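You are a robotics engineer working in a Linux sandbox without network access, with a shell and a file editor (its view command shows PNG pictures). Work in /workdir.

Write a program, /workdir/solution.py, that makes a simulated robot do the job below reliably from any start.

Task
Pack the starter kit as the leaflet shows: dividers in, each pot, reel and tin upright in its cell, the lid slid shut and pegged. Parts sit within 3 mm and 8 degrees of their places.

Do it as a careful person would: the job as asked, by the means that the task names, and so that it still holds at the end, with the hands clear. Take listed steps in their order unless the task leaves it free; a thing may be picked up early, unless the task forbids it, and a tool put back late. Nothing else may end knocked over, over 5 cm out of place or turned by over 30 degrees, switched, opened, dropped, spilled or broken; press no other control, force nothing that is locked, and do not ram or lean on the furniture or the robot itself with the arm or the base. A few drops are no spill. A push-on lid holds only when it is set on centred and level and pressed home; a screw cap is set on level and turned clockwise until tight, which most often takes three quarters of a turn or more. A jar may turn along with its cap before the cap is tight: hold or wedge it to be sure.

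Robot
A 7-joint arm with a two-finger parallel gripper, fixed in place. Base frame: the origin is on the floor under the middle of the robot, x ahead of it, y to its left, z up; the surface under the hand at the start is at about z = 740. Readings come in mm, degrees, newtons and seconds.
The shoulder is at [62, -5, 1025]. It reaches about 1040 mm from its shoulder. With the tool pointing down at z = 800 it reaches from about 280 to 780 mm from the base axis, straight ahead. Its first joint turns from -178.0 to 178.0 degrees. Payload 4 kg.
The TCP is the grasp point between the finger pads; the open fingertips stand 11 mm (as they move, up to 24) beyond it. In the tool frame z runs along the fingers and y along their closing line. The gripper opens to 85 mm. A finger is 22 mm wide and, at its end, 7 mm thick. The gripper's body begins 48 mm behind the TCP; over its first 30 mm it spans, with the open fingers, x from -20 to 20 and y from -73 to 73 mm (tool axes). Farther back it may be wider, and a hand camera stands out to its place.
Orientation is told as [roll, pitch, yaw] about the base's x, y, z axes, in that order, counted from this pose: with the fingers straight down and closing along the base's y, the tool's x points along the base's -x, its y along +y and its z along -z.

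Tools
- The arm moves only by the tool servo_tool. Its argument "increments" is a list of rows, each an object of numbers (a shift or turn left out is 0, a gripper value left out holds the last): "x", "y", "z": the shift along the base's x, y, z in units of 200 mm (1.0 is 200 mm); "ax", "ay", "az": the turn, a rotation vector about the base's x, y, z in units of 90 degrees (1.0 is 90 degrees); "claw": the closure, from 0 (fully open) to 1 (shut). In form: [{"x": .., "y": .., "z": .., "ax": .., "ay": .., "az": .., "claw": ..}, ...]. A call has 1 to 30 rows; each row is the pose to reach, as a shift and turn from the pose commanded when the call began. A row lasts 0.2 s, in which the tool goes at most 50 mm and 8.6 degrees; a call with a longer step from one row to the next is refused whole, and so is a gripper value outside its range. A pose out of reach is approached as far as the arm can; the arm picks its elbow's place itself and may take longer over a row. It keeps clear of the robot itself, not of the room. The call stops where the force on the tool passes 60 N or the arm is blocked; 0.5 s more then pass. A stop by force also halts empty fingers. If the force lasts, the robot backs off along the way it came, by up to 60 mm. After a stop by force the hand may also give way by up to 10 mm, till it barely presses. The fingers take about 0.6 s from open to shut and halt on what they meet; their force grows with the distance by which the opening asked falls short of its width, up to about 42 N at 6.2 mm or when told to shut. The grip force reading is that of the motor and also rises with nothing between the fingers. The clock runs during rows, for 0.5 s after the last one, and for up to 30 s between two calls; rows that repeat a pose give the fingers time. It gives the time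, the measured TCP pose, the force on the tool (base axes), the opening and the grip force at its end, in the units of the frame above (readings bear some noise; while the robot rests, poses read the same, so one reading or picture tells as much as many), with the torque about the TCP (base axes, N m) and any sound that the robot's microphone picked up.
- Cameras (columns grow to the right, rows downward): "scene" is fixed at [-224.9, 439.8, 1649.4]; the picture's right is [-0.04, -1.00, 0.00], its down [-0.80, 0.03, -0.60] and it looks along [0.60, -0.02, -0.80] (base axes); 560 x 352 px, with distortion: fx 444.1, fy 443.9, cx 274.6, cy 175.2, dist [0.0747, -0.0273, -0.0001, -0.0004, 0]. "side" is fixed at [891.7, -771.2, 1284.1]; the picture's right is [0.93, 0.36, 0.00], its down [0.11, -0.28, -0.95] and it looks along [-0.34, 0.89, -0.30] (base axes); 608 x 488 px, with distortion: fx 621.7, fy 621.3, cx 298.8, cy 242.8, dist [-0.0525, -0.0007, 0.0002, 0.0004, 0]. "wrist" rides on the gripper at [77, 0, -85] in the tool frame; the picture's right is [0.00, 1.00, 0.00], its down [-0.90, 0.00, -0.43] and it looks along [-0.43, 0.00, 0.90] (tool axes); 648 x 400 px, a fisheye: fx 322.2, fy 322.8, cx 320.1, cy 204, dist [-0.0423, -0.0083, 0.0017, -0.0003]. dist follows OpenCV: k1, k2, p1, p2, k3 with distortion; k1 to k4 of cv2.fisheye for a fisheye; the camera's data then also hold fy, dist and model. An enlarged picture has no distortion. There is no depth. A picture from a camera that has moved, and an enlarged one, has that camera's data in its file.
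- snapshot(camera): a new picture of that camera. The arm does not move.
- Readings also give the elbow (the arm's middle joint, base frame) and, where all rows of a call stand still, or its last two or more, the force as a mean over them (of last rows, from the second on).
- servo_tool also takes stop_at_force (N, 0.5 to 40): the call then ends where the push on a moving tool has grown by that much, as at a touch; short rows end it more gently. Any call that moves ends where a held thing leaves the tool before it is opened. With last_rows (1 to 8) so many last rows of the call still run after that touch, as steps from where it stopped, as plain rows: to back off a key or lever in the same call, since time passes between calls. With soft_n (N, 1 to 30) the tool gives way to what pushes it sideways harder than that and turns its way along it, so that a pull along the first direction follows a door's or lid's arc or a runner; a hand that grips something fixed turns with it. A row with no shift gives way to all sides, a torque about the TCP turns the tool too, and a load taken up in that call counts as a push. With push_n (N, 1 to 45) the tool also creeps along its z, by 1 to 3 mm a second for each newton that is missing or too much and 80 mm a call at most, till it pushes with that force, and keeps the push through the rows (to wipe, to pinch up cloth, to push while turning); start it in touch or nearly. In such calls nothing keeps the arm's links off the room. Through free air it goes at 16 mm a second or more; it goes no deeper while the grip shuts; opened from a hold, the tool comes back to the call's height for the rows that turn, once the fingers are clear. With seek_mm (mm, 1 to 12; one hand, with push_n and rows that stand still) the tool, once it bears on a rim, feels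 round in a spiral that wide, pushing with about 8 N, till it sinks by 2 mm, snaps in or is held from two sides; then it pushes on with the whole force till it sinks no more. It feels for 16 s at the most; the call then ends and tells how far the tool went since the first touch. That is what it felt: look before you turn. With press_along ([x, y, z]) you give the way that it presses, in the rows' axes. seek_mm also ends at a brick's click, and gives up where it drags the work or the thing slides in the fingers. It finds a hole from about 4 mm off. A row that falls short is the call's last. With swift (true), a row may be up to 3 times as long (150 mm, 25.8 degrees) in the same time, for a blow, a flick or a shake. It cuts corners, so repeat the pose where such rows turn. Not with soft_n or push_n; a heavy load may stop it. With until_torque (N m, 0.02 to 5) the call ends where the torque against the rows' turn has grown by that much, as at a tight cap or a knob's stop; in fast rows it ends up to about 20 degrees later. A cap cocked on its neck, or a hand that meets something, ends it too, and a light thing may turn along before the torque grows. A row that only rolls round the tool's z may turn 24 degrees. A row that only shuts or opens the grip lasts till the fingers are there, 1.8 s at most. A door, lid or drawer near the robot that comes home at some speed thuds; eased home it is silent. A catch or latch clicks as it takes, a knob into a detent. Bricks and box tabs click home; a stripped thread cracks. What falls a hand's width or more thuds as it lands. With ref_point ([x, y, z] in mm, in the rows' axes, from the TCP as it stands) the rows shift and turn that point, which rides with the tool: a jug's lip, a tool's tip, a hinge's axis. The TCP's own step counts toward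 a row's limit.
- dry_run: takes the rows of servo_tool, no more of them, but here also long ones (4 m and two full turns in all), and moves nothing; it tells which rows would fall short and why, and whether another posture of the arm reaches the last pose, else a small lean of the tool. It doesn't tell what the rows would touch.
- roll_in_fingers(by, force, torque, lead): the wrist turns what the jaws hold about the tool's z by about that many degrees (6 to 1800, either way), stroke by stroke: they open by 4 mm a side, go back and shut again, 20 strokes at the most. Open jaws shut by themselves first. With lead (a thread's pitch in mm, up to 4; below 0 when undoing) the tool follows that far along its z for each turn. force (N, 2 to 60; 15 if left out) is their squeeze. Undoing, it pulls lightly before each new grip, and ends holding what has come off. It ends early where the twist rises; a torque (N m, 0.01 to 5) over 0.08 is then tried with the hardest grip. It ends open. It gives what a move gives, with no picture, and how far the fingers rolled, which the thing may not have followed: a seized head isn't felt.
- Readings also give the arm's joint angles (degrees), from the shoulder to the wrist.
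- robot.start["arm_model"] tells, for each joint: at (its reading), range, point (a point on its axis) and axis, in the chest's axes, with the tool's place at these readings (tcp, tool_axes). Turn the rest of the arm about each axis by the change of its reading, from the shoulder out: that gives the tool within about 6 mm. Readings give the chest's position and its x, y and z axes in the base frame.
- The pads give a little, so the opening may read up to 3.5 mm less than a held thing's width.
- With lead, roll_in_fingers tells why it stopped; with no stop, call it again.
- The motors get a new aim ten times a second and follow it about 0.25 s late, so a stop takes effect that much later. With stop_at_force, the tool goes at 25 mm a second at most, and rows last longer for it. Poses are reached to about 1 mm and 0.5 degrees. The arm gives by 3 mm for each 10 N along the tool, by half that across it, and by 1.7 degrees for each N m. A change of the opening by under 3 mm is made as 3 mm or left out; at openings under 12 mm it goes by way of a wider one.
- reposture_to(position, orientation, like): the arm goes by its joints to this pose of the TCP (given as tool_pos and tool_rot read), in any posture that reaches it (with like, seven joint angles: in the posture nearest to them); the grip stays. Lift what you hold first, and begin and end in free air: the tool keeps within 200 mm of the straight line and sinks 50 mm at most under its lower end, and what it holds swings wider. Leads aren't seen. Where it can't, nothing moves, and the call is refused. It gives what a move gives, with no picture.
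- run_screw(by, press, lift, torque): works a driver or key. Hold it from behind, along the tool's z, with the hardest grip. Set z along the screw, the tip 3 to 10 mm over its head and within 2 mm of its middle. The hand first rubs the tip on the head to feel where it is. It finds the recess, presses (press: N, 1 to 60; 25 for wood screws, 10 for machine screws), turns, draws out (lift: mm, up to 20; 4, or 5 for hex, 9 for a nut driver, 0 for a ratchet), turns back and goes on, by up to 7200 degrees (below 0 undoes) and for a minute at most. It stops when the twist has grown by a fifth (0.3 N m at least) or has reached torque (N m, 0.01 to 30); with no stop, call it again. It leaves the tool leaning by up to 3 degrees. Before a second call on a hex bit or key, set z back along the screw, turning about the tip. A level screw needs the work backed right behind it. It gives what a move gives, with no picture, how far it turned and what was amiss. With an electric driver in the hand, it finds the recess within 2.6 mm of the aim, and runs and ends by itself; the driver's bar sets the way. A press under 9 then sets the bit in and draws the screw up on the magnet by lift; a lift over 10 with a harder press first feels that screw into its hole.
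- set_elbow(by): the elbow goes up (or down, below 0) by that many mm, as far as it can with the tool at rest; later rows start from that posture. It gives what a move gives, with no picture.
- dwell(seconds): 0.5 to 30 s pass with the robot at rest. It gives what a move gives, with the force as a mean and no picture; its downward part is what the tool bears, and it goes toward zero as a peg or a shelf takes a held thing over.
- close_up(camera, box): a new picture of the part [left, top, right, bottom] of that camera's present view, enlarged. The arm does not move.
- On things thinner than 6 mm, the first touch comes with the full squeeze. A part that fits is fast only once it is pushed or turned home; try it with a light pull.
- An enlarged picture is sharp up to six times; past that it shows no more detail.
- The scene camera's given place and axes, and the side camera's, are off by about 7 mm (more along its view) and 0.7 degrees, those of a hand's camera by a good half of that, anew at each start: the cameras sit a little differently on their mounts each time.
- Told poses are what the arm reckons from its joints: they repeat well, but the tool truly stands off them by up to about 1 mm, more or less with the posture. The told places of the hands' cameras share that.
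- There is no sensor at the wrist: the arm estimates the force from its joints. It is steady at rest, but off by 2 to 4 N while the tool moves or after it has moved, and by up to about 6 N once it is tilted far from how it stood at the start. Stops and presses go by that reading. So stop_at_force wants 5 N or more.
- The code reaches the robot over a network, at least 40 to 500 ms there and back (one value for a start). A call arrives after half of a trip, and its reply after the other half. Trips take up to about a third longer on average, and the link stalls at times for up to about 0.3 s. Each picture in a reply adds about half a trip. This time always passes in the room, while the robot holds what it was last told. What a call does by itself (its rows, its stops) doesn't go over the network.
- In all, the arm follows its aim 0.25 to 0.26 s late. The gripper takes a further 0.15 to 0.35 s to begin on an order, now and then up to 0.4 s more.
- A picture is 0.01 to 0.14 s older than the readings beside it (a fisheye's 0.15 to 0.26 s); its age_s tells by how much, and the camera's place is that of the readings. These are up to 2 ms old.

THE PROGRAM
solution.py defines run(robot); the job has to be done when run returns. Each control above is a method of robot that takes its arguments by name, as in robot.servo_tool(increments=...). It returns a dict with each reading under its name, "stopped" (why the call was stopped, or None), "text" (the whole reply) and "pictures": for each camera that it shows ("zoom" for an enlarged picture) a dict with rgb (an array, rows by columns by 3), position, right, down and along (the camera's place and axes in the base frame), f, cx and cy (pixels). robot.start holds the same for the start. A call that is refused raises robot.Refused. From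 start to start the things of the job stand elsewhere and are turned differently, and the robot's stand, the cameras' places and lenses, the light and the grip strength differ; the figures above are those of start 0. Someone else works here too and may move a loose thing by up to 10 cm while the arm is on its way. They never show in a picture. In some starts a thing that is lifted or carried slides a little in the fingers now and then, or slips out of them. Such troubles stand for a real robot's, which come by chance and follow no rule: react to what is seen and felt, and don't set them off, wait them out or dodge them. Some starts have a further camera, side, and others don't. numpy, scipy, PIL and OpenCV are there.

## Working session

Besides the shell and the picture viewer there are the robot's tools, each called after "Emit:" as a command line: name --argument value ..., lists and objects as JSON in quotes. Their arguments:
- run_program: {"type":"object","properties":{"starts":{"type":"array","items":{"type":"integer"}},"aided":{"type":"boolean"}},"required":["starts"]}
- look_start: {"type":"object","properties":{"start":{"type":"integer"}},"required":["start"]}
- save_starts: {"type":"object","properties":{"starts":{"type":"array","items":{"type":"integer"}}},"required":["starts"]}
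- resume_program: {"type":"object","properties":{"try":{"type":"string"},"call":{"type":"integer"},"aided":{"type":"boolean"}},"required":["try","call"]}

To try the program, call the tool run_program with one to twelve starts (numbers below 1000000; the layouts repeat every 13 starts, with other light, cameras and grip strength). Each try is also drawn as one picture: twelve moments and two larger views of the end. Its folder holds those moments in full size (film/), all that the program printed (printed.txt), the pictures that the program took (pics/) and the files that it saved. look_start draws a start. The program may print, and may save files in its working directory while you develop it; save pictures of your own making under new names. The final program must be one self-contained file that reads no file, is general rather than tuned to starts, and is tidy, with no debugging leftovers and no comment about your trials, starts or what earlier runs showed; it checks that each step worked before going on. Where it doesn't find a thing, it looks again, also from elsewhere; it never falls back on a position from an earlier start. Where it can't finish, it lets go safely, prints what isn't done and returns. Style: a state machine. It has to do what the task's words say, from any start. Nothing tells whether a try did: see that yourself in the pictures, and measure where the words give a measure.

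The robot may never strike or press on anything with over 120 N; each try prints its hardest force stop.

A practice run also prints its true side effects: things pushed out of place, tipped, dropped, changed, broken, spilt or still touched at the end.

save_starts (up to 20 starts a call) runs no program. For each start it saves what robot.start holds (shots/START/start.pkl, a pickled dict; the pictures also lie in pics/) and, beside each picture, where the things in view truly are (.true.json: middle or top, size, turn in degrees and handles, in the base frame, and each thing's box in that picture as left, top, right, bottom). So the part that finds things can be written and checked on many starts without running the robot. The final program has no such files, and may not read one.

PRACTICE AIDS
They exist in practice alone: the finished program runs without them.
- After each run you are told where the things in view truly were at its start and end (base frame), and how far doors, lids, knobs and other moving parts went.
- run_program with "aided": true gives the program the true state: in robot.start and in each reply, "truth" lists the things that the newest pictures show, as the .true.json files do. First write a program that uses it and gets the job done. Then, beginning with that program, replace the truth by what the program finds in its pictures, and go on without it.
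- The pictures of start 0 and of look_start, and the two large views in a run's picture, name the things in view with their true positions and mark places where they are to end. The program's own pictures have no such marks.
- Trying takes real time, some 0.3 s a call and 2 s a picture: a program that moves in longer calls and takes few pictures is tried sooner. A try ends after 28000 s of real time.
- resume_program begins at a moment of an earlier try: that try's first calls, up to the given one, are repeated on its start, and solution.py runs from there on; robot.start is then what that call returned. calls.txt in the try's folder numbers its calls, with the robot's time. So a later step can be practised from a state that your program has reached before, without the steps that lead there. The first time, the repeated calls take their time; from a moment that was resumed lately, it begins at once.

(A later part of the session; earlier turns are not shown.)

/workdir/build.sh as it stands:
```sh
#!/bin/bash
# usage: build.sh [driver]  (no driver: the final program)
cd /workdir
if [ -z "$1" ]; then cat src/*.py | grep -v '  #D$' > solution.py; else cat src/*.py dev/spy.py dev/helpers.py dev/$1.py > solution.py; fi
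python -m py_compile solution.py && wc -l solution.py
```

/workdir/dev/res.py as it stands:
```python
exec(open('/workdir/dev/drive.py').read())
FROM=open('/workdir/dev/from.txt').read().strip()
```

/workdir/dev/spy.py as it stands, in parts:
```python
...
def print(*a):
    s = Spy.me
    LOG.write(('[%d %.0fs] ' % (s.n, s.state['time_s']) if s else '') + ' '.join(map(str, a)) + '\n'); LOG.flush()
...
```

Emit:
resume_program --try "045_start4207" --call 240 --aided true

```text
start 4207: the program ran to its end; ended at 618 s after 37 calls; force stops 0; side effects: none; picture: runs/051_start4207/film.png
truly, at the start (base frame, mm): kit box middle [423.0, 307.0, 771.0], turned 46.0 degrees; long divider middle [704.0, 77.0, 759.0], turned -30.0 degrees; short divider middle [650.0, -16.0, 759.0], turned -30.0 degrees; short divider middle [668.0, 15.0, 759.0], turned -30.0 degrees; short divider middle [686.0, 46.0, 759.0], turned -30.0 degrees; red bead pot middle [464.0, 587.0, 760.0], turned -116.0 degrees; yellow bead pot middle [392.0, 566.0, 760.0], turned -140.0 degrees; green bead pot middle [477.0, 683.0, 760.0], turned -41.0 degrees; purple bead pot middle [567.0, 508.0, 760.0], turned -1.0 degrees; pink bead pot middle [595.0, 282.0, 760.0], turned 22.0 degrees; white thread reel middle [258.0, 521.0, 760.0], turned -145.0 degrees; blue thread reel middle [414.0, 473.0, 760.0], turned -39.0 degrees; clasp tin middle [503.0, 486.0, 759.0], turned -46.0 degrees; sliding lid middle [872.0, 141.0, 752.0], turned -48.0 degrees; locking peg middle [521.0, 112.0, 756.0], turned -114.0 degrees
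truly, at the end (base frame, mm): kit box middle [441.0, 362.0, 771.0], turned -14.0 degrees; long divider middle [435.0, 363.0, 762.0], turned -14.0 degrees; short divider middle [487.0, 349.0, 762.0], turned -105.0 degrees; short divider middle [435.0, 363.0, 762.0], turned 76.0 degrees; short divider middle [383.0, 376.0, 762.0], turned 76.0 degrees; red bead pot middle [464.0, 587.0, 760.0], turned -116.0 degrees; yellow bead pot middle [392.0, 566.0, 760.0], turned -140.0 degrees; green bead pot middle [477.0, 683.0, 760.0], turned -41.0 degrees; purple bead pot middle [567.0, 508.0, 760.0], turned -1.0 degrees; pink bead pot middle [595.0, 282.0, 760.0], turned 22.0 degrees; white thread reel middle [258.0, 521.0, 760.0], turned -145.0 degrees; blue thread reel middle [414.0, 473.0, 760.0], turned -39.0 degrees; clasp tin middle [503.0, 486.0, 759.0], turned -46.0 degrees; sliding lid middle [872.0, 141.0, 752.0], turned -48.0 degrees; locking peg middle [521.0, 112.0, 756.0], turned -114.0 degrees; peg block middle [481.0, 184.0, 751.0], turned -45.0 degrees
packed 4 troubles 0
peak MB 247
```

```bash
cd /workdir; cut -c1-170 runs/051*/log.txt | head -40
```

```text
[0 530s] resume lift 529.8
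[1 531s] == lift short divider
[3 534s] measure short divider 0.99 [0.5 0.  0.8] true [257.0, 521.0, 782.0] yaw 20.0 tilt 90; mine [258.1 518.2 782. ] [0.34, -0.94, 0.0]
[3 534s] lift 22.3 lean 70 4 30.0 [-35.    0.   33.9] [0.0, 0.0, -1.0]
[6 542s] measure short divider 0.82 [-0.3  0.   0.7] true [257.0, 521.0, 782.0] yaw 20.0 tilt 90; mine [257.9 517.4 782. ] [0.32, -0.95, 0.0]
[8 546s] take short divider 4.1 [0.4 0.3 0. ]
[9 547s] == put_aside short divider
[9 547s] aside [306.7 497.2 740. ] [0.0, 0.0, 1.0] lean 0
[11 555s] glided [ 28.1  10.2  -2.3 114.7  83.6 -24.8  63. ] [ 487.   399.6 1110.9]
[13 565s] glided [ 30.3  10.   -0.3 115.   -1.5 -24.9   1.6] [ 608.2  321.2 1204.7]
[14 571s] glided [ 27.   10.2  -3.7 114.7   1.2  30.2  -1. ] [458.  234.  978.3]
[18 581s] == choose short divider
[18 581s] == pick_divider short divider
[21 585s] measure short divider 0.72 [-0.1 -0.6  0. ] err [-0.8 -0.4  0. ] -0.4
[24 589s] take short divider 4.1 [-0.6  0.3 -0. ]
[25 590s] == insert_divider short divider
[27 595s] held short divider tool [ 1.3  0.2 -0.3] tilt 0
[27 595s] box 0.95 [1.3 0.3] -0.14 err [-0.7 -0.3  0. ] 0.1
[30 602s]  level [ 1.3 -0.4 51.4] [-2.4  1.8  0.8]
[31 606s]  down 0 [ 0.3 -0.5 -0.3] [-2.9  1.   1.8]
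[33 609s] == seat_divider short divider
[36 616s]   stop: stopped in row 18: the force on the tool changed by as much as was asked; the commanded pose now lies on the r
[36 616s] press -0.9349628962731913 [-0.7  1.   0.8] stopped in row 18: the force on the tool changed by as much as was asked; the commanded pose now lies on the row's li
[37 618s] result short divider at [ 0.3 -0.8] yaw -1 tilt 0 z [748.0, 776.0]
[37 618s] == choose short divider
```

```bash
cd /workdir; ./build.sh; awk 'length>120' solution.py | wc -l; grep -c "#D" solution.py; cp -r src /tmp/src_051; ls runs/051*; ls runs/051*/film | head -30; md5sum solution.py
```

```text
2517 solution.py
0
0
calls.txt
ck.pkl
film
film.png
joints.txt
log.txt
pics
pics.pkl
printed.txt
solution.py
00_528s.png
01_528s.png
02_560s.png
03_560s.png
04_560s.png
05_560s.png
06_590s.png
07_590s.png
08_590s.png
09_590s.png
10_618s.png
11_618s.png
329b34f59a61fa85c6f7442076b188c3  solution.py
```

Emit:
run_program --starts '[5200,5201,5202,5203]'

```text
start 5200: the program ran to its end; ended at 695 s after 348 calls; force stops 0; side effects: none; picture: runs/052_start5200/film.png
truly, at the start (base frame, mm): kit box middle [493.0, 476.0, 771.0], turned 50.0 degrees; long divider middle [594.0, 287.0, 759.0], turned -54.0 degrees; short divider middle [507.0, 223.0, 759.0], turned -54.0 degrees; short divider middle [536.0, 244.0, 759.0], turned -54.0 degrees; short divider middle [565.0, 265.0, 759.0], turned -54.0 degrees; red bead pot middle [437.0, 582.0, 760.0], turned -34.0 degrees; yellow bead pot middle [194.0, 477.0, 760.0], turned -61.0 degrees; green bead pot middle [260.0, 786.0, 760.0], turned -126.0 degrees; purple bead pot middle [348.0, 519.0, 760.0], turned 90.0 degrees; pink bead pot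 middle [209.0, 629.0, 760.0], turned -156.0 degrees; white thread reel middle [279.0, 449.0, 760.0], turned 38.0 degrees; blue thread reel middle [311.0, 610.0, 760.0], turned -22.0 degrees; clasp tin middle [254.0, 692.0, 759.0], turned -173.0 degrees; sliding lid middle [745.0, 323.0, 752.0], turned -46.0 degrees; locking peg middle [308.0, 411.0, 756.0], turned -111.0 degrees; divider rack middle [551.0, 255.0, 746.0], turned -54.0 degrees
truly, at the end (base frame, mm): kit box middle [441.0, 491.0, 771.0], turned -30.0 degrees; long divider middle [436.0, 494.0, 762.0], turned -30.0 degrees; short divider middle [483.0, 467.0, 762.0], turned 60.0 degrees; short divider middle [436.0, 494.0, 762.0], turned 60.0 degrees; short divider middle [389.0, 520.0, 762.0], turned 61.0 degrees; red bead pot middle [378.0, 557.0, 768.0], turned -155.0 degrees; yellow bead pot middle [426.0, 531.0, 768.0], turned -84.0 degrees; green bead pot middle [472.0, 504.0, 768.0], turned -117.0 degrees; purple bead pot middle [519.0, 477.0, 768.0], turned 29.0 degrees; pink bead pot middle [352.0, 510.0, 768.0], turned 114.0 degrees; white thread reel middle [399.0, 484.0, 768.0], turned 34.0 degrees; blue thread reel middle [446.0, 457.0, 768.0], turned 73.0 degrees; clasp tin middle [493.0, 430.0, 767.0], turned 5.0 degrees; sliding lid middle [444.0, 490.0, 804.0], turned -30.0 degrees; locking peg middle [538.0, 437.0, 796.0], turned -145.0 degrees; peg block middle [410.0, 325.0, 751.0], turned -45.0 degrees
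The kit is packed, shut and pegged.

start 5201: the program ran to its end; ended at 624 s after 303 calls; force stops 0; side effects: none; picture: runs/052_start5201/film.png
truly, at the start (base frame, mm): kit box middle [596.0, 362.0, 771.0], turned -14.0 degrees; long divider middle [744.0, 141.0, 759.0], turned -51.0 degrees; short divider middle [660.0, 73.0, 759.0], turned -51.0 degrees; short divider middle [688.0, 96.0, 759.0], turned -51.0 degrees; short divider middle [716.0, 118.0, 759.0], turned -51.0 degrees; red bead pot middle [263.0, 672.0, 760.0], turned 154.0 degrees; yellow bead pot middle [368.0, 322.0, 760.0], turned -42.0 degrees; green bead pot middle [469.0, 486.0, 760.0], turned 157.0 degrees; purple bead pot middle [396.0, 589.0, 760.0], turned -107.0 degrees; pink bead pot middle [273.0, 470.0, 760.0], turned -94.0 degrees; white thread reel middle [361.0, 764.0, 760.0], turned 138.0 degrees; blue thread reel middle [325.0, 514.0, 760.0], turned 68.0 degrees; clasp tin middle [409.0, 456.0, 759.0], turned -117.0 degrees; sliding lid middle [917.0, 192.0, 752.0], turned 165.0 degrees; locking peg middle [776.0, 10.0, 756.0], turned 116.0 degrees; peg block middle [516.0, 219.0, 751.0], turned -45.0 degrees
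truly, at the end (base frame, mm): kit box middle [594.0, 362.0, 771.0], turned -54.0 degrees; long divider middle [590.0, 368.0, 762.0], turned -54.0 degrees; short divider middle [622.0, 324.0, 762.0], turned 36.0 degrees; short divider middle [590.0, 368.0, 762.0], turned 36.0 degrees; short divider middle [559.0, 412.0, 762.0], turned -144.0 degrees; red bead pot middle [564.0, 450.0, 768.0], turned 177.0 degrees; yellow bead pot middle [596.0, 405.0, 768.0], turned -61.0 degrees; green bead pot middle [628.0, 362.0, 768.0], turned 152.0 degrees; purple bead pot middle [660.0, 317.0, 768.0], turned -178.0 degrees; pink bead pot middle [522.0, 418.0, 768.0], turned 152.0 degrees; white thread reel middle [552.0, 374.0, 768.0], turned 118.0 degrees; blue thread reel middle [584.0, 330.0, 768.0], turned 10.0 degrees; clasp tin middle [615.0, 287.0, 767.0], turned -126.0 degrees; sliding lid middle [595.0, 360.0, 804.0], turned -54.0 degrees; locking peg middle [659.0, 273.0, 796.0], turned -102.0 degrees; peg block middle [516.0, 219.0, 751.0], turned -45.0 degrees
The kit is packed, shut and pegged.

start 5202: the program ran to its end; ended at 691 s after 310 calls; force stops 0; side effects: none; picture: runs/052_start5202/film.png
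truly, at the start (base frame, mm): kit box middle [504.0, 472.0, 771.0], turned -52.0 degrees; long divider middle [711.0, 220.0, 759.0], turned -48.0 degrees; short divider middle [630.0, 148.0, 759.0], turned -48.0 degrees; short divider middle [657.0, 172.0, 759.0], turned -48.0 degrees; short divider middle [684.0, 196.0, 759.0], turned -48.0 degrees; red bead pot middle [446.0, 715.0, 760.0], turned 54.0 degrees; yellow bead pot middle [299.0, 469.0, 760.0], turned -113.0 degrees; green bead pot middle [512.0, 682.0, 760.0], turned 170.0 degrees; purple bead pot middle [369.0, 406.0, 760.0], turned 104.0 degrees; pink bead pot middle [206.0, 655.0, 760.0], turned -150.0 degrees; white thread reel middle [253.0, 577.0, 760.0], turned 140.0 degrees; blue thread reel middle [311.0, 758.0, 760.0], turned -70.0 degrees; clasp tin middle [314.0, 607.0, 759.0], turned 30.0 degrees; sliding lid middle [799.0, 337.0, 752.0], turned 137.0 degrees; locking peg middle [568.0, 328.0, 756.0], turned -136.0 degrees; peg block middle [481.0, 325.0, 751.0], turned -45.0 degrees
truly, at the end (base frame, mm): kit box middle [499.0, 481.0, 771.0], turned -52.0 degrees; long divider middle [495.0, 486.0, 762.0], turned -52.0 degrees; short divider middle [529.0, 444.0, 762.0], turned 38.0 degrees; short divider middle [495.0, 486.0, 762.0], turned 39.0 degrees; short divider middle [462.0, 529.0, 762.0], turned -142.0 degrees; red bead pot middle [466.0, 566.0, 768.0], turned 92.0 degrees; yellow bead pot middle [499.0, 525.0, 768.0], turned -115.0 degrees; green bead pot middle [534.0, 482.0, 768.0], turned 124.0 degrees; purple bead pot middle [566.0, 440.0, 768.0], turned -143.0 degrees; pink bead pot middle [424.0, 533.0, 768.0], turned 112.0 degrees; white thread reel middle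 [457.0, 491.0, 768.0], turned 160.0 degrees; blue thread reel middle [490.0, 448.0, 768.0], turned -131.0 degrees; clasp tin middle [524.0, 407.0, 767.0], turned -6.0 degrees; sliding lid middle [501.0, 480.0, 804.0], turned -52.0 degrees; locking peg middle [568.0, 395.0, 796.0], turned -119.0 degrees; peg block middle [481.0, 325.0, 751.0], turned -45.0 degrees
Trouble: the purple pot was not where it had been seen.
The kit is packed, shut and pegged.

start 5203: the program ran to its end; ended at 694 s after 345 calls; force stops 0; side effects: none; picture: runs/052_start5203/film.png
truly, at the start (base frame, mm): kit box middle [437.0, 300.0, 771.0], turned 135.0 degrees; long divider middle [586.0, 110.0, 759.0], turned -73.0 degrees; short divider middle [482.0, 79.0, 759.0], turned -73.0 degrees; short divider middle [517.0, 89.0, 759.0], turned -73.0 degrees; short divider middle [551.0, 100.0, 759.0], turned -73.0 degrees; red bead pot middle [142.0, 395.0, 760.0], turned -45.0 degrees; yellow bead pot middle [598.0, 385.0, 760.0], turned 55.0 degrees; green bead pot middle [97.0, 622.0, 760.0], turned 61.0 degrees; purple bead pot middle [264.0, 490.0, 760.0], turned -39.0 degrees; pink bead pot middle [223.0, 401.0, 760.0], turned 128.0 degrees; white thread reel middle [290.0, 554.0, 760.0], turned -20.0 degrees; blue thread reel middle [455.0, 520.0, 760.0], turned 49.0 degrees; clasp tin middle [257.0, 325.0, 759.0], turned 48.0 degrees; sliding lid middle [784.0, 154.0, 752.0], turned 125.0 degrees; locking peg middle [646.0, 325.0, 756.0], turned -54.0 degrees; peg block middle [410.0, 184.0, 751.0], turned -45.0 degrees
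truly, at the end (base frame, mm): kit box middle [437.0, 300.0, 771.0], turned 135.0 degrees; long divider middle [442.0, 295.0, 762.0], turned -45.0 degrees; short divider middle [404.0, 334.0, 762.0], turned 45.0 degrees; short divider middle [442.0, 296.0, 762.0], turned -135.0 degrees; short divider middle [480.0, 258.0, 762.0], turned -135.0 degrees; red bead pot middle [480.0, 221.0, 768.0], turned -14.0 degrees; yellow bead pot middle [442.0, 258.0, 768.0], turned 62.0 degrees; green bead pot middle [404.0, 296.0, 768.0], turned 37.0 degrees; purple bead pot middle [366.0, 334.0, 768.0], turned -116.0 degrees; pink bead pot middle [517.0, 257.0, 768.0], turned -155.0 degrees; white thread reel middle [479.0, 296.0, 768.0], turned -68.0 degrees; blue thread reel middle [441.0, 333.0, 768.0], turned 14.0 degrees; clasp tin middle [403.0, 372.0, 767.0], turned -162.0 degrees; sliding lid middle [435.0, 302.0, 804.0], turned 135.0 degrees; locking peg middle [359.0, 378.0, 796.0], turned -152.0 degrees; peg block middle [410.0, 184.0, 751.0], turned -45.0 degrees
Trouble: the peg slipped out of the fingers.
The kit is packed, shut and pegged.
```

```bash
cd /workdir; cat > dev/chk.py <<'E'
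import sys,numpy as np
# line: start  bx by byaw | 4 dividers (x y) | red yellow green purple pink white blue tin | lid | peg
H=dict(long=(-6.5,0),s1=None,s2=None,s3=None,red=(-87.5,27),yellow=(-33.5,27),green=(20.5,27),purple=(74.5,27),pink=(-87.5,-27),white=(-33.5,-27),blue=(20.5,-27),tin=(74.5,-27),lid=(2.5,0),peg=(110.5,0))
for l in sys.stdin:
    v=l.replace('|',' ').split()
    if not v: continue
    s=v[0]; v=np.array(v[1:],float); b=v[:2]; P=v[3:].reshape(-1,2); assert len(P)==14,len(P)
    best=None
    for d in np.linspace(-.5,.5,11):
      for ox in (-.4,0,.4):
       for oy in (-.4,0,.4):
        a=np.radians(v[2]+d); Q=(P-b-[ox,oy])@np.array([[np.cos(a),-np.sin(a)],[np.sin(a),np.cos(a)]])
        e={}
        for (k,h),q in zip(H.items(),Q):
            e[k]=min(np.hypot(q[0]-x,q[1]) for x in (47.5,-6.5,-60.5)) if h is None else np.hypot(*(q-h))
        c=sum(e[k]**2 for k in ('long','s1','s2','s3','peg'))
        if best is None or c<best[0]: best=(c,e,Q)
    e=best[1]; print(s,' '.join('%s %.1f'%(k,e[k]) for k in sorted(e,key=e.get)[::-1][:4]),'| lid',best[2][12].round(1),'peg',best[2][13].round(1))
E
python dev/chk.py <<'E'
5200 441 491 -30 | 436 494 483 467 436 494 389 520 | 378 557 426 531 472 504 519 477 352 510 399 484 446 457 493 430 | 444 490 | 538 437
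5201 594 362 -54 | 590 368 622 324 590 368 559 412 | 564 450 596 405 628 362 660 317 522 418 552 374 584 330 615 287 | 595 360 | 659 273
5202 499 481 -52 | 495 486 529 444 495 486 462 529 | 466 566 499 525 534 482 566 440 424 533 457 491 490 448 524 407 | 501 480 | 568 395
5203 437 300 135 | 442 295 404 334 442 296 480 258 | 480 221 442 258 404 296 366 334 517 257 479 296 441 333 403 372 | 435 302 | 359 378
E
```

```text
5200 peg 0.9 lid 0.8 purple 0.7 yellow 0.6 | lid [2.6 0.8] peg [110.5   0.9]
5201 pink 1.3 tin 1.1 red 1.1 purple 1.0 | lid [ 2.5 -0.6] peg [110.5   0.2]
5202 blue 1.1 yellow 0.9 tin 0.9 purple 0.9 | lid [2.1 0.4] peg [1.103e+02 1.000e-01]
5203 pink 1.8 red 1.5 blue 1.3 white 1.2 | lid [2.8 0.6] peg [110.3   0.2]
```

View /workdir/runs/052_start5203/film.png

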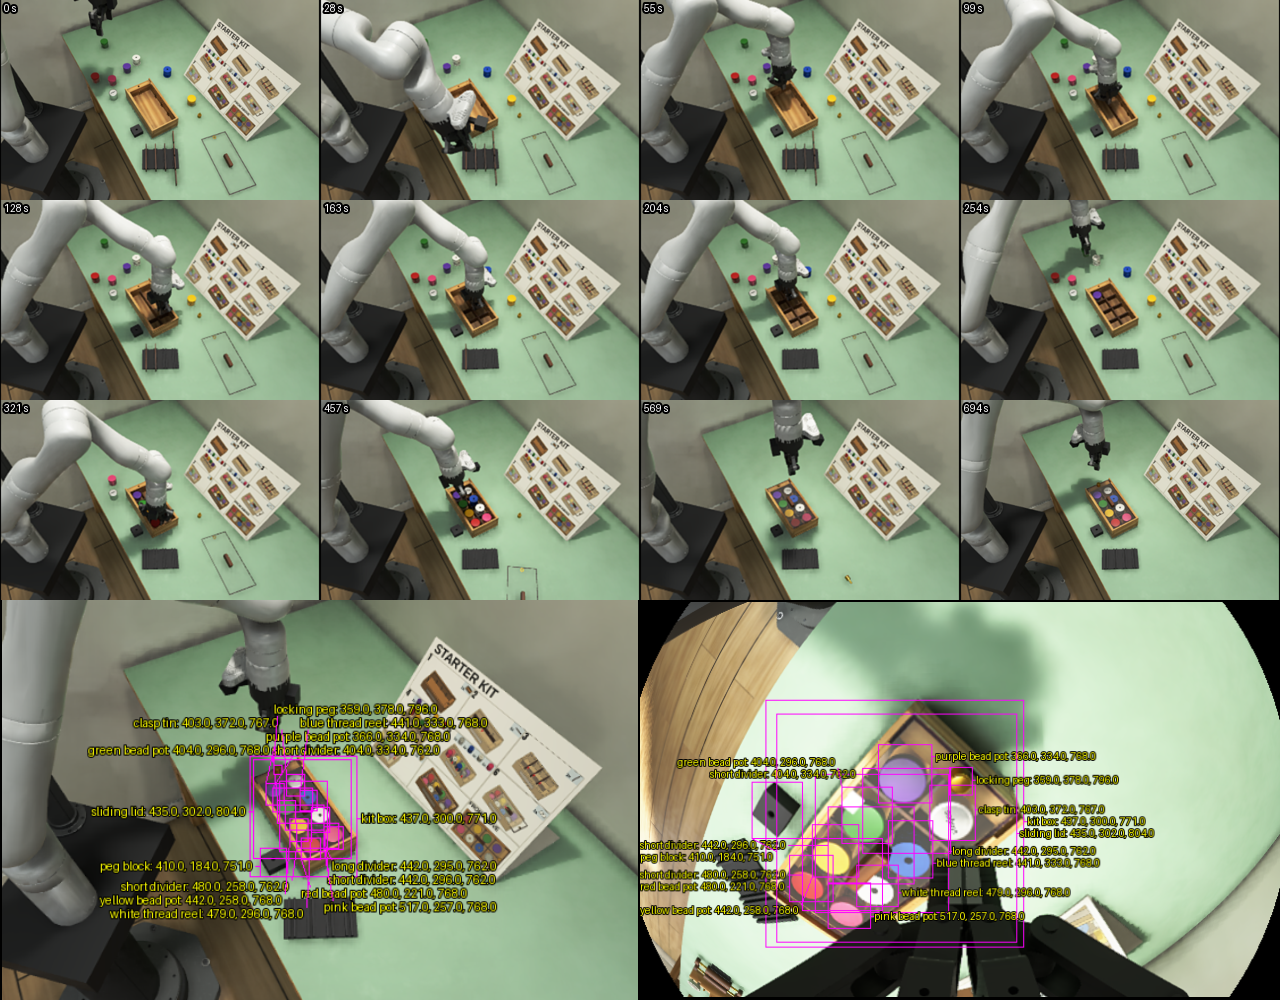

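Emit:
run_program --starts '[5204,5205,5206,5207,5208]'

```text
start 5204: the program ran to its end; ended at 642 s after 296 calls; force stops 0; side effects: none; picture: runs/053_start5204/film.png
truly, at the start (base frame, mm): kit box middle [503.0, 519.0, 771.0], turned -51.0 degrees; long divider middle [617.0, 284.0, 759.0], turned -54.0 degrees; short divider middle [530.0, 220.0, 759.0], turned -54.0 degrees; short divider middle [559.0, 242.0, 759.0], turned -54.0 degrees; short divider middle [588.0, 263.0, 759.0], turned -54.0 degrees; red bead pot middle [277.0, 612.0, 760.0], turned 44.0 degrees; yellow bead pot middle [449.0, 400.0, 760.0], turned 140.0 degrees; green bead pot middle [163.0, 616.0, 760.0], turned -176.0 degrees; purple bead pot middle [247.0, 850.0, 760.0], turned -100.0 degrees; pink bead pot middle [312.0, 659.0, 760.0], turned 148.0 degrees; white thread reel middle [246.0, 745.0, 760.0], turned -119.0 degrees; blue thread reel middle [400.0, 714.0, 760.0], turned 97.0 degrees; clasp tin middle [318.0, 395.0, 759.0], turned 166.0 degrees; sliding lid middle [720.0, 351.0, 752.0], turned 138.0 degrees; locking peg middle [269.0, 514.0, 756.0], turned -16.0 degrees; divider rack middle [574.0, 252.0, 746.0], turned -54.0 degrees
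truly, at the end (base frame, mm): kit box middle [433.0, 528.0, 771.0], turned -32.0 degrees; long divider middle [427.0, 531.0, 762.0], turned -32.0 degrees; short divider middle [473.0, 503.0, 762.0], turned 58.0 degrees; short divider middle [428.0, 531.0, 762.0], turned 58.0 degrees; short divider middle [382.0, 559.0, 762.0], turned -122.0 degrees; red bead pot middle [374.0, 597.0, 768.0], turned -78.0 degrees; yellow bead pot middle [419.0, 569.0, 768.0], turned 144.0 degrees; green bead pot middle [466.0, 540.0, 768.0], turned -157.0 degrees; purple bead pot middle [511.0, 512.0, 768.0], turned -158.0 degrees; pink bead pot middle [345.0, 551.0, 768.0], turned -139.0 degrees; white thread reel middle [390.0, 523.0, 768.0], turned -156.0 degrees; blue thread reel middle [437.0, 494.0, 768.0], turned 61.0 degrees; clasp tin middle [482.0, 466.0, 767.0], turned -14.0 degrees; sliding lid middle [435.0, 526.0, 804.0], turned -32.0 degrees; locking peg middle [527.0, 469.0, 796.0], turned 116.0 degrees; peg block middle [375.0, 361.0, 751.0], turned -45.0 degrees
The kit is packed, shut and pegged.

start 5205: the program ran to its end; ended at 846 s after 413 calls; force stops 0; side effects: none; picture: runs/053_start5205/film.png
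truly, at the start (base frame, mm): kit box middle [463.0, 376.0, 771.0], turned -44.0 degrees; long divider middle [655.0, 149.0, 759.0], turned -27.0 degrees; short divider middle [606.0, 52.0, 759.0], turned -27.0 degrees; short divider middle [623.0, 84.0, 759.0], turned -27.0 degrees; short divider middle [639.0, 116.0, 759.0], turned -27.0 degrees; red bead pot middle [354.0, 317.0, 760.0], turned 62.0 degrees; yellow bead pot middle [93.0, 534.0, 760.0], turned -5.0 degrees; green bead pot middle [162.0, 573.0, 760.0], turned 152.0 degrees; purple bead pot middle [527.0, 487.0, 760.0], turned -47.0 degrees; pink bead pot middle [227.0, 445.0, 760.0], turned 23.0 degrees; white thread reel middle [248.0, 537.0, 760.0], turned 37.0 degrees; blue thread reel middle [397.0, 638.0, 760.0], turned -27.0 degrees; clasp tin middle [490.0, 556.0, 759.0], turned -12.0 degrees; sliding lid middle [799.0, 229.0, 752.0], turned -44.0 degrees; locking peg middle [583.0, 482.0, 756.0], turned -159.0 degrees; peg block middle [445.0, 219.0, 751.0], turned -45.0 degrees
truly, at the end (base frame, mm): kit box middle [464.0, 378.0, 771.0], turned -45.0 degrees; long divider middle [460.0, 382.0, 762.0], turned -45.0 degrees; short divider middle [498.0, 344.0, 762.0], turned 45.0 degrees; short divider middle [460.0, 382.0, 762.0], turned 45.0 degrees; short divider middle [421.0, 420.0, 762.0], turned 46.0 degrees; red bead pot middle [423.0, 457.0, 768.0], turned -101.0 degrees; yellow bead pot middle [459.0, 421.0, 768.0], turned -122.0 degrees; green bead pot middle [498.0, 383.0, 768.0], turned 127.0 degrees; purple bead pot middle [536.0, 345.0, 768.0], turned -106.0 degrees; pink bead pot middle [382.0, 420.0, 768.0], turned -23.0 degrees; white thread reel middle [422.0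, 382.0, 768.0], turned -46.0 degrees; blue thread reel middle [460.0, 345.0, 768.0], turned -158.0 degrees; clasp tin middle [499.0, 307.0, 767.0], turned 154.0 degrees; sliding lid middle [467.0, 376.0, 804.0], turned -45.0 degrees; locking peg middle [543.0, 300.0, 796.0], turned -100.0 degrees; peg block middle [445.0, 219.0, 751.0], turned -45.0 degrees
Trouble: the short divider slipped out of the fingers.
Trouble: the yellow pot slipped out of the fingers.
Trouble: the yellow pot was not where it had been seen.
The kit is packed, shut and pegged.

start 5206: the program ran to its end; ended at 638 s after 313 calls; force stops 0; side effects: none; picture: runs/053_start5206/film.png
truly, at the start (base frame, mm): kit box middle [462.0, 365.0, 771.0], turned 129.0 degrees; long divider middle [653.0, 177.0, 759.0], turned -42.0 degrees; short divider middle [580.0, 97.0, 759.0], turned -42.0 degrees; short divider middle [604.0, 123.0, 759.0], turned -42.0 degrees; short divider middle [628.0, 150.0, 759.0], turned -42.0 degrees; red bead pot middle [283.0, 652.0, 760.0], turned -124.0 degrees; yellow bead pot middle [345.0, 606.0, 760.0], turned 116.0 degrees; green bead pot middle [240.0, 421.0, 760.0], turned 21.0 degrees; purple bead pot middle [247.0, 548.0, 760.0], turned 87.0 degrees; pink bead pot middle [596.0, 389.0, 760.0], turned 63.0 degrees; white thread reel middle [166.0, 659.0, 760.0], turned 31.0 degrees; blue thread reel middle [307.0, 326.0, 760.0], turned 159.0 degrees; clasp tin middle [195.0, 489.0, 759.0], turned 86.0 degrees; sliding lid middle [770.0, 227.0, 752.0], turned -50.0 degrees; locking peg middle [397.0, 528.0, 756.0], turned 80.0 degrees; peg block middle [410.0, 255.0, 751.0], turned -45.0 degrees
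truly, at the end (base frame, mm): kit box middle [464.0, 366.0, 771.0], turned 130.0 degrees; long divider middle [468.0, 361.0, 762.0], turned -50.0 degrees; short divider middle [433.0, 402.0, 762.0], turned 40.0 degrees; short divider middle [468.0, 362.0, 762.0], turned 40.0 degrees; short divider middle [502.0, 320.0, 762.0], turned -140.0 degrees; red bead pot middle [500.0, 283.0, 768.0], turned -85.0 degrees; yellow bead pot middle [466.0, 324.0, 768.0], turned 99.0 degrees; green bead pot middle [430.0, 365.0, 768.0], turned 22.0 degrees; purple bead pot middle [396.0, 406.0, 768.0], turned 22.0 degrees; pink bead pot middle [541.0, 317.0, 768.0], turned 179.0 degrees; white thread reel middle [506.0, 358.0, 768.0], turned -100.0 degrees; blue thread reel middle [470.0, 399.0, 768.0], turned 164.0 degrees; clasp tin middle [437.0, 440.0, 767.0], turned 38.0 degrees; sliding lid middle [462.0, 368.0, 804.0], turned 130.0 degrees; locking peg middle [393.0, 452.0, 796.0], turned 52.0 degrees; peg block middle [410.0, 255.0, 751.0], turned -45.0 degrees
The kit is packed, shut and pegged.

start 5207: the program ran to its end; ended at 769 s after 351 calls; force stops 0; side effects: none; picture: runs/053_start5207/film.png
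truly, at the start (base frame, mm): kit box middle [416.0, 370.0, 771.0], turned -45.0 degrees; long divider middle [632.0, 110.0, 759.0], turned -47.0 degrees; short divider middle [553.0, 37.0, 759.0], turned -47.0 degrees; short divider middle [579.0, 61.0, 759.0], turned -47.0 degrees; short divider middle [605.0, 86.0, 759.0], turned -47.0 degrees; red bead pot middle [284.0, 310.0, 760.0], turned 7.0 degrees; yellow bead pot middle [117.0, 648.0, 760.0], turned 10.0 degrees; green bead pot middle [160.0, 592.0, 760.0], turned -143.0 degrees; purple bead pot middle [266.0, 747.0, 760.0], turned -42.0 degrees; pink bead pot middle [327.0, 527.0, 760.0], turned -132.0 degrees; white thread reel middle [256.0, 493.0, 760.0], turned -98.0 degrees; blue thread reel middle [437.0, 518.0, 760.0], turned -11.0 degrees; clasp tin middle [207.0, 383.0, 759.0], turned -115.0 degrees; sliding lid middle [854.0, 237.0, 752.0], turned 98.0 degrees; locking peg middle [502.0, 175.0, 756.0], turned 75.0 degrees; divider rack middle [592.0, 73.0, 746.0], turned -47.0 degrees
truly, at the end (base frame, mm): kit box middle [417.0, 372.0, 771.0], turned -46.0 degrees; long divider middle [412.0, 377.0, 762.0], turned -46.0 degrees; short divider middle [450.0, 338.0, 762.0], turned 44.0 degrees; short divider middle [412.0, 377.0, 762.0], turned 44.0 degrees; short divider middle [374.0, 415.0, 762.0], turned -135.0 degrees; red bead pot middle [375.0, 453.0, 768.0], turned -130.0 degrees; yellow bead pot middle [413.0, 415.0, 768.0], turned -29.0 degrees; green bead pot middle [450.0, 375.0, 768.0], turned -153.0 degrees; purple bead pot middle [488.0, 339.0, 768.0], turned -117.0 degrees; pink bead pot middle [337.0, 416.0, 768.0], turned 136.0 degrees; white thread reel middle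 [374.0, 378.0, 768.0], turned -119.0 degrees; blue thread reel middle [412.0, 339.0, 768.0], turned -47.0 degrees; clasp tin middle [449.0, 300.0, 767.0], turned 171.0 degrees; sliding lid middle [418.0, 371.0, 804.0], turned -46.0 degrees; locking peg middle [494.0, 293.0, 796.0], turned 27.0 degrees; peg block middle [375.0, 219.0, 751.0], turned -45.0 degrees
Trouble: the clasp tin slipped out of the fingers.
Trouble: the clasp tin was not where it had been seen.
The kit is packed, shut and pegged.

start 5208: the program ran to its end; ended at 879 s after 440 calls; force stops 0; side effects: none; picture: runs/053_start5208/film.png
truly, at the start (base frame, mm): kit box middle [423.0, 307.0, 771.0], turned 46.0 degrees; long divider middle [704.0, 77.0, 759.0], turned -30.0 degrees; short divider middle [650.0, -16.0, 759.0], turned -30.0 degrees; short divider middle [668.0, 15.0, 759.0], turned -30.0 degrees; short divider middle [686.0, 46.0, 759.0], turned -30.0 degrees; red bead pot middle [464.0, 587.0, 760.0], turned -116.0 degrees; yellow bead pot middle [392.0, 566.0, 760.0], turned -140.0 degrees; green bead pot middle [477.0, 683.0, 760.0], turned -41.0 degrees; purple bead pot middle [567.0, 508.0, 760.0], turned -1.0 degrees; pink bead pot middle [595.0, 282.0, 760.0], turned 22.0 degrees; white thread reel middle [258.0, 521.0, 760.0], turned -145.0 degrees; blue thread reel middle [414.0, 473.0, 760.0], turned -39.0 degrees; clasp tin middle [503.0, 486.0, 759.0], turned -46.0 degrees; sliding lid middle [872.0, 141.0, 752.0], turned -48.0 degrees; locking peg middle [521.0, 112.0, 756.0], turned -114.0 degrees; peg block middle [481.0, 184.0, 751.0], turned -45.0 degrees
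truly, at the end (base frame, mm): kit box middle [442.0, 361.0, 771.0], turned -15.0 degrees; long divider middle [436.0, 362.0, 762.0], turned -15.0 degrees; short divider middle [488.0, 349.0, 762.0], turned 75.0 degrees; short divider middle [436.0, 362.0, 762.0], turned 75.0 degrees; short divider middle [384.0, 376.0, 762.0], turned 75.0 degrees; red bead pot middle [365.0, 408.0, 768.0], turned -103.0 degrees; yellow bead pot middle [417.0, 395.0, 768.0], turned -10.0 degrees; green bead pot middle [470.0, 383.0, 768.0], turned 27.0 degrees; purple bead pot middle [520.0, 368.0, 768.0], turned -49.0 degrees; pink bead pot middle [352.0, 357.0, 768.0], turned -16.0 degrees; white thread reel middle [403.0, 344.0, 768.0], turned -179.0 degrees; blue thread reel middle [455.0, 330.0, 768.0], turned -43.0 degrees; clasp tin middle [508.0, 315.0, 767.0], turned 131.0 degrees; sliding lid middle [445.0, 361.0, 804.0], turned -15.0 degrees; locking peg middle [550.0, 334.0, 796.0], turned -169.0 degrees; peg block middle [481.0, 184.0, 751.0], turned -45.0 degrees
Trouble: the short divider slipped out of the fingers.
Trouble: stopped on the way: stopped in row 1: the held thing left the tool; the commanded pose is now the measured one.
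Trouble: the short divider slipped out of the fingers.
Trouble: the fingers did not close on the green pot.
Trouble: the peg slipped out of the fingers.
The kit is packed, shut and pegged.
```

```bash
cd /workdir; python dev/chk.py <<'E'
5204 433 528 -32 | 427 531 473 503 428 531 382 559 | 374 597 419 569 466 540 511 512 345 551 390 523 437 494 482 466 | 435 526 | 527 469
5205 464 378 -45 | 460 382 498 344 460 382 421 420 | 423 457 459 421 498 383 536 345 382 420 422 382 460 345 499 307 | 467 376 | 543 300
5206 464 366 130 | 468 361 433 402 468 362 502 320 | 500 283 466 324 430 365 396 406 541 317 506 358 470 399 437 440 | 462 368 | 393 452
5207 417 372 -46 | 412 377 450 338 412 377 374 415 | 375 453 413 415 450 375 488 339 337 416 374 378 412 339 449 300 | 418 371 | 494 293
5208 442 361 -15 | 436 362 488 349 436 362 384 376 | 365 408 417 395 470 383 520 368 352 357 403 344 455 330 508 315 | 445 361 | 550 334
E
ls runs/053_start5208/pics | tail -8
```

```text
5204 green 1.4 red 1.2 purple 0.8 yellow 0.8 | lid [ 2.5 -0.3] peg [110.8  -0.3]
5205 red 2.3 pink 1.2 tin 1.1 blue 1.0 | lid [3.  0.7] peg [ 1.105e+02 -1.000e-01]
5206 yellow 1.9 red 1.7 blue 1.3 pink 1.0 | lid [2.3 0.2] peg [111.   -0.4]
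5207 green 1.3 purple 1.2 pink 1.1 white 1.0 | lid [1.7 0.3] peg [110.6  -0.2]
5208 green 1.4 purple 1.4 tin 1.2 red 1.2 | lid [2.5 0.7] peg [110.9   0.8]
468_zoom.json
468_zoom.png
470_zoom.json
470_zoom.png
473_zoom.json
473_zoom.png
478_zoom.json
478_zoom.png
```

Emit:
run_program --starts '[5209,5210,5211,5212]'

```text
start 5209: the program ran to its end; ended at 684 s after 338 calls; force stops 0; side effects: none; picture: runs/054_start5209/film.png
truly, at the start (base frame, mm): kit box middle [419.0, 424.0, 771.0], turned 43.0 degrees; long divider middle [744.0, 128.0, 759.0], turned -51.0 degrees; short divider middle [659.0, 60.0, 759.0], turned -51.0 degrees; short divider middle [687.0, 83.0, 759.0], turned -51.0 degrees; short divider middle [715.0, 105.0, 759.0], turned -51.0 degrees; red bead pot middle [305.0, 472.0, 760.0], turned 108.0 degrees; yellow bead pot middle [353.0, 640.0, 760.0], turned 83.0 degrees; green bead pot middle [224.0, 500.0, 760.0], turned -19.0 degrees; purple bead pot middle [329.0, 568.0, 760.0], turned 175.0 degrees; pink bead pot middle [222.0, 586.0, 760.0], turned 48.0 degrees; white thread reel middle [258.0, 692.0, 760.0], turned 52.0 degrees; blue thread reel middle [495.0, 587.0, 760.0], turned -157.0 degrees; clasp tin middle [443.0, 658.0, 759.0], turned -167.0 degrees; sliding lid middle [756.0, 282.0, 752.0], turned -40.0 degrees; locking peg middle [571.0, 219.0, 756.0], turned -65.0 degrees
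truly, at the end (base frame, mm): kit box middle [464.0, 406.0, 771.0], turned 113.0 degrees; long divider middle [466.0, 401.0, 762.0], turned -67.0 degrees; short divider middle [444.0, 450.0, 762.0], turned 24.0 degrees; short divider middle [466.0, 400.0, 762.0], turned 23.0 degrees; short divider middle [487.0, 351.0, 762.0], turned -157.0 degrees; red bead pot middle [474.0, 316.0, 768.0], turned 162.0 degrees; yellow bead pot middle [452.0, 365.0, 768.0], turned 65.0 degrees; green bead pot middle [430.0, 415.0, 768.0], turned -21.0 degrees; purple bead pot middle [410.0, 464.0, 768.0], turned 123.0 degrees; pink bead pot middle [523.0, 338.0, 768.0], turned 10.0 degrees; white thread reel middle [501.0, 387.0, 768.0], turned -78.0 degrees; blue thread reel middle [481.0, 436.0, 768.0], turned 127.0 degrees; clasp tin middle [459.0, 486.0, 767.0], turned -156.0 degrees; sliding lid middle [463.0, 409.0, 804.0], turned 113.0 degrees; locking peg middle [420.0, 508.0, 796.0], turned -169.0 degrees; starter kit leaflet middle [721.0, 604.0, 873.0], turned -46.0 degrees
Trouble: the divider did not enter its slots.
The kit is packed, shut and pegged.

start 5210: the program ran to its end; ended at 673 s after 309 calls; force stops 0; side effects: none; picture: runs/054_start5210/film.png
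truly, at the start (base frame, mm): kit box middle [616.0, 183.0, 771.0], turned 113.0 degrees; long divider middle [728.0, -95.0, 759.0], turned -47.0 degrees; short divider middle [650.0, -169.0, 759.0], turned -47.0 degrees; short divider middle [676.0, -145.0, 759.0], turned -47.0 degrees; short divider middle [702.0, -120.0, 759.0], turned -47.0 degrees; red bead pot middle [420.0, 87.0, 760.0], turned -164.0 degrees; yellow bead pot middle [277.0, 359.0, 760.0], turned -117.0 degrees; green bead pot middle [388.0, 351.0, 760.0], turned -148.0 degrees; purple bead pot middle [473.0, 353.0, 760.0], turned 45.0 degrees; pink bead pot middle [360.0, 289.0, 760.0], turned -68.0 degrees; white thread reel middle [295.0, 231.0, 760.0], turned 101.0 degrees; blue thread reel middle [600.0, 547.0, 760.0], turned -28.0 degrees; clasp tin middle [546.0, 477.0, 759.0], turned 62.0 degrees; sliding lid middle [827.0, -40.0, 752.0], turned -40.0 degrees; locking peg middle [605.0, -24.0, 756.0], turned -147.0 degrees
truly, at the end (base frame, mm): kit box middle [617.0, 181.0, 771.0], turned 113.0 degrees; long divider middle [620.0, 175.0, 762.0], turned -67.0 degrees; short divider middle [599.0, 224.0, 762.0], turned 23.0 degrees; short divider middle [620.0, 175.0, 762.0], turned 23.0 degrees; short divider middle [641.0, 125.0, 762.0], turned 23.0 degrees; red bead pot middle [626.0, 90.0, 768.0], turned -97.0 degrees; yellow bead pot middle [605.0, 140.0, 768.0], turned -150.0 degrees; green bead pot middle [585.0, 189.0, 768.0], turned -152.0 degrees; purple bead pot middle [564.0, 239.0, 768.0], turned -22.0 degrees; pink bead pot middle [676.0, 110.0, 768.0], turned -14.0 degrees; white thread reel middle [655.0, 160.0, 768.0], turned 67.0 degrees; blue thread reel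 middle [635.0, 209.0, 768.0], turned -44.0 degrees; clasp tin middle [613.0, 259.0, 767.0], turned -97.0 degrees; sliding lid middle [617.0, 183.0, 804.0], turned 113.0 degrees; locking peg middle [575.0, 283.0, 796.0], turned 175.0 degrees; starter kit leaflet middle [831.0, 348.0, 873.0], turned -52.0 degrees
Trouble: the clasp tin was not where it had been seen.
The kit is packed, shut and pegged.

start 5211: the program ran to its end; ended at 791 s after 356 calls; force stops 0; side effects: none; picture: runs/054_start5211/film.png
truly, at the start (base frame, mm): kit box middle [495.0, 374.0, 771.0], turned -52.0 degrees; long divider middle [654.0, 140.0, 759.0], turned -40.0 degrees; short divider middle [584.0, 58.0, 759.0], turned -40.0 degrees; short divider middle [607.0, 85.0, 759.0], turned -40.0 degrees; short divider middle [630.0, 113.0, 759.0], turned -40.0 degrees; red bead pot middle [357.0, 296.0, 760.0], turned -118.0 degrees; yellow bead pot middle [236.0, 438.0, 760.0], turned -54.0 degrees; green bead pot middle [212.0, 505.0, 760.0], turned -115.0 degrees; purple bead pot middle [300.0, 382.0, 760.0], turned -63.0 degrees; pink bead pot middle [189.0, 617.0, 760.0], turned -56.0 degrees; white thread reel middle [397.0, 555.0, 760.0], turned -125.0 degrees; blue thread reel middle [485.0, 548.0, 760.0], turned -136.0 degrees; clasp tin middle [285.0, 611.0, 759.0], turned -77.0 degrees; sliding lid middle [846.0, 208.0, 752.0], turned -112.0 degrees; locking peg middle [330.0, 520.0, 756.0], turned 139.0 degrees
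truly, at the end (base frame, mm): kit box middle [497.0, 375.0, 771.0], turned -53.0 degrees; long divider middle [492.0, 380.0, 762.0], turned -52.0 degrees; short divider middle [525.0, 337.0, 762.0], turned 37.0 degrees; short divider middle [492.0, 380.0, 762.0], turned 37.0 degrees; short divider middle [460.0, 423.0, 762.0], turned -142.0 degrees; red bead pot middle [465.0, 460.0, 768.0], turned 72.0 degrees; yellow bead pot middle [498.0, 419.0, 768.0], turned -49.0 degrees; green bead pot middle [531.0, 376.0, 768.0], turned 110.0 degrees; purple bead pot middle [563.0, 332.0, 768.0], turned 50.0 degrees; pink bead pot middle [423.0, 429.0, 768.0], turned -108.0 degrees; white thread reel middle [454.0, 386.0, 768.0], turned 159.0 degrees; blue thread reel middle [488.0, 343.0, 768.0], turned 180.0 degrees; clasp tin middle [521.0, 300.0, 767.0], turned 54.0 degrees; sliding lid middle [498.0, 373.0, 804.0], turned -53.0 degrees; locking peg middle [564.0, 288.0, 796.0], turned -60.0 degrees; peg block middle [445.0, 219.0, 751.0], turned -45.0 degrees
Trouble: the yellow pot slipped out of the fingers.
Trouble: the yellow pot was not where it had been seen.
The kit is packed, shut and pegged.

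start 5212: the program ran to its end; ended at 698 s after 321 calls; force stops 0; side effects: none; picture: runs/054_start5212/film.png
truly, at the start (base frame, mm): kit box middle [538.0, 285.0, 771.0], turned -40.0 degrees; long divider middle [729.0, 52.0, 759.0], turned -25.0 degrees; short divider middle [683.0, -46.0, 759.0], turned -25.0 degrees; short divider middle [698.0, -13.0, 759.0], turned -25.0 degrees; short divider middle [714.0, 20.0, 759.0], turned -25.0 degrees; red bead pot middle [314.0, 398.0, 760.0], turned 126.0 degrees; yellow bead pot middle [470.0, 586.0, 760.0], turned -48.0 degrees; green bead pot middle [315.0, 503.0, 760.0], turned 169.0 degrees; purple bead pot middle [414.0, 540.0, 760.0], turned -106.0 degrees; pink bead pot middle [480.0, 665.0, 760.0], turned 71.0 degrees; white thread reel middle [549.0, 512.0, 760.0], turned -75.0 degrees; blue thread reel middle [374.0, 451.0, 760.0], turned -78.0 degrees; clasp tin middle [307.0, 301.0, 759.0], turned 126.0 degrees; sliding lid middle [954.0, 156.0, 752.0], turned 149.0 degrees; locking peg middle [571.0, 451.0, 756.0], turned 141.0 degrees; peg block middle [516.0, 148.0, 751.0], turned -45.0 degrees
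truly, at the end (base frame, mm): kit box middle [539.0, 287.0, 771.0], turned -40.0 degrees; long divider middle [534.0, 291.0, 762.0], turned -40.0 degrees; short divider middle [576.0, 256.0, 762.0], turned 50.0 degrees; short divider middle [534.0, 291.0, 762.0], turned 50.0 degrees; short divider middle [492.0, 325.0, 762.0], turned 51.0 degrees; red bead pot middle [489.0, 364.0, 768.0], turned 118.0 degrees; yellow bead pot middle [531.0, 329.0, 768.0], turned -77.0 degrees; green bead pot middle [572.0, 295.0, 768.0], turned 19.0 degrees; purple bead pot middle [614.0, 260.0, 768.0], turned -176.0 degrees; pink bead pot middle [455.0, 322.0, 768.0], turned -165.0 degrees; white thread reel middle [497.0, 288.0, 768.0], turned -140.0 degrees; blue thread reel middle [538.0, 254.0, 768.0], turned -123.0 degrees; clasp tin middle [580.0, 220.0, 767.0], turned -62.0 degrees; sliding lid middle [541.0, 286.0, 804.0], turned -40.0 degrees; locking peg middle [625.0, 217.0, 796.0], turned 120.0 degrees; peg block middle [516.0, 148.0, 751.0], turned -45.0 degrees
Trouble: the fingers did not close on the lid.
The kit is packed, shut and pegged.
```

```bash
cd /workdir; python dev/chk.py <<'E'
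5209 464 406 113 | 466 401 444 450 466 400 487 351 | 474 316 452 365 430 415 410 464 523 338 501 387 481 436 459 486 | 463 409 | 420 508
5210 617 181 113 | 620 175 599 224 620 175 641 125 | 626 90 605 140 585 189 564 239 676 110 655 160 635 209 613 259 | 617 183 | 575 283
5211 497 375 -53 | 492 380 525 337 492 380 460 423 | 465 460 498 419 531 376 563 332 423 429 454 386 488 343 521 300 | 498 373 | 564 288
5212 539 287 -40 | 534 291 576 256 534 291 492 325 | 489 364 531 329 572 295 614 260 455 322 497 288 538 254 580 220 | 541 286 | 625 217
E
cat > dev/ends.py <<'E'
import sys,glob,cv2,numpy as np
tiles=[]
for d in sys.argv[1:]:
    im=cv2.imread(d+'/film.png'); h,w=im.shape[:2]
    f=sorted(glob.glob(d+'/pics/*_zoom.png'),key=lambda s:int(s.split('/')[-1].split('_')[0]))[-1]
    t=cv2.resize(cv2.imread(f),(300,250),interpolation=cv2.INTER_AREA)
    cv2.putText(t,d.split('start')[-1],(5,18),0,.6,(0,0,0),3); cv2.putText(t,d.split('start')[-1],(5,18),0,.6,(255,255,255),1)
    tiles.append(t)
while len(tiles)%5: tiles.append(0*tiles[0])
cv2.imwrite('/workdir/v/ends.png',np.vstack([np.hstack(tiles[i:i+5]) for i in range(0,len(tiles),5)]))
E
python dev/ends.py runs/052* runs/053* runs/054*
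```

```text
5209 pink 1.3 white 0.9 red 0.9 green 0.8 | lid [ 2.6 -0.5] peg [ 1.106e+02 -1.000e-01]
5210 blue 1.5 tin 1.3 s1 0.8 pink 0.7 | lid [ 2.  -0.4] peg [110.5  -0.2]
5211 pink 1.5 white 1.2 yellow 1.1 green 1.0 | lid [ 2.4 -0.1] peg [110.1   0.5]
5212 tin 1.8 white 1.4 blue 1.3 peg 1.0 | lid [1.9 0.8] peg [110.6   1. ]
```

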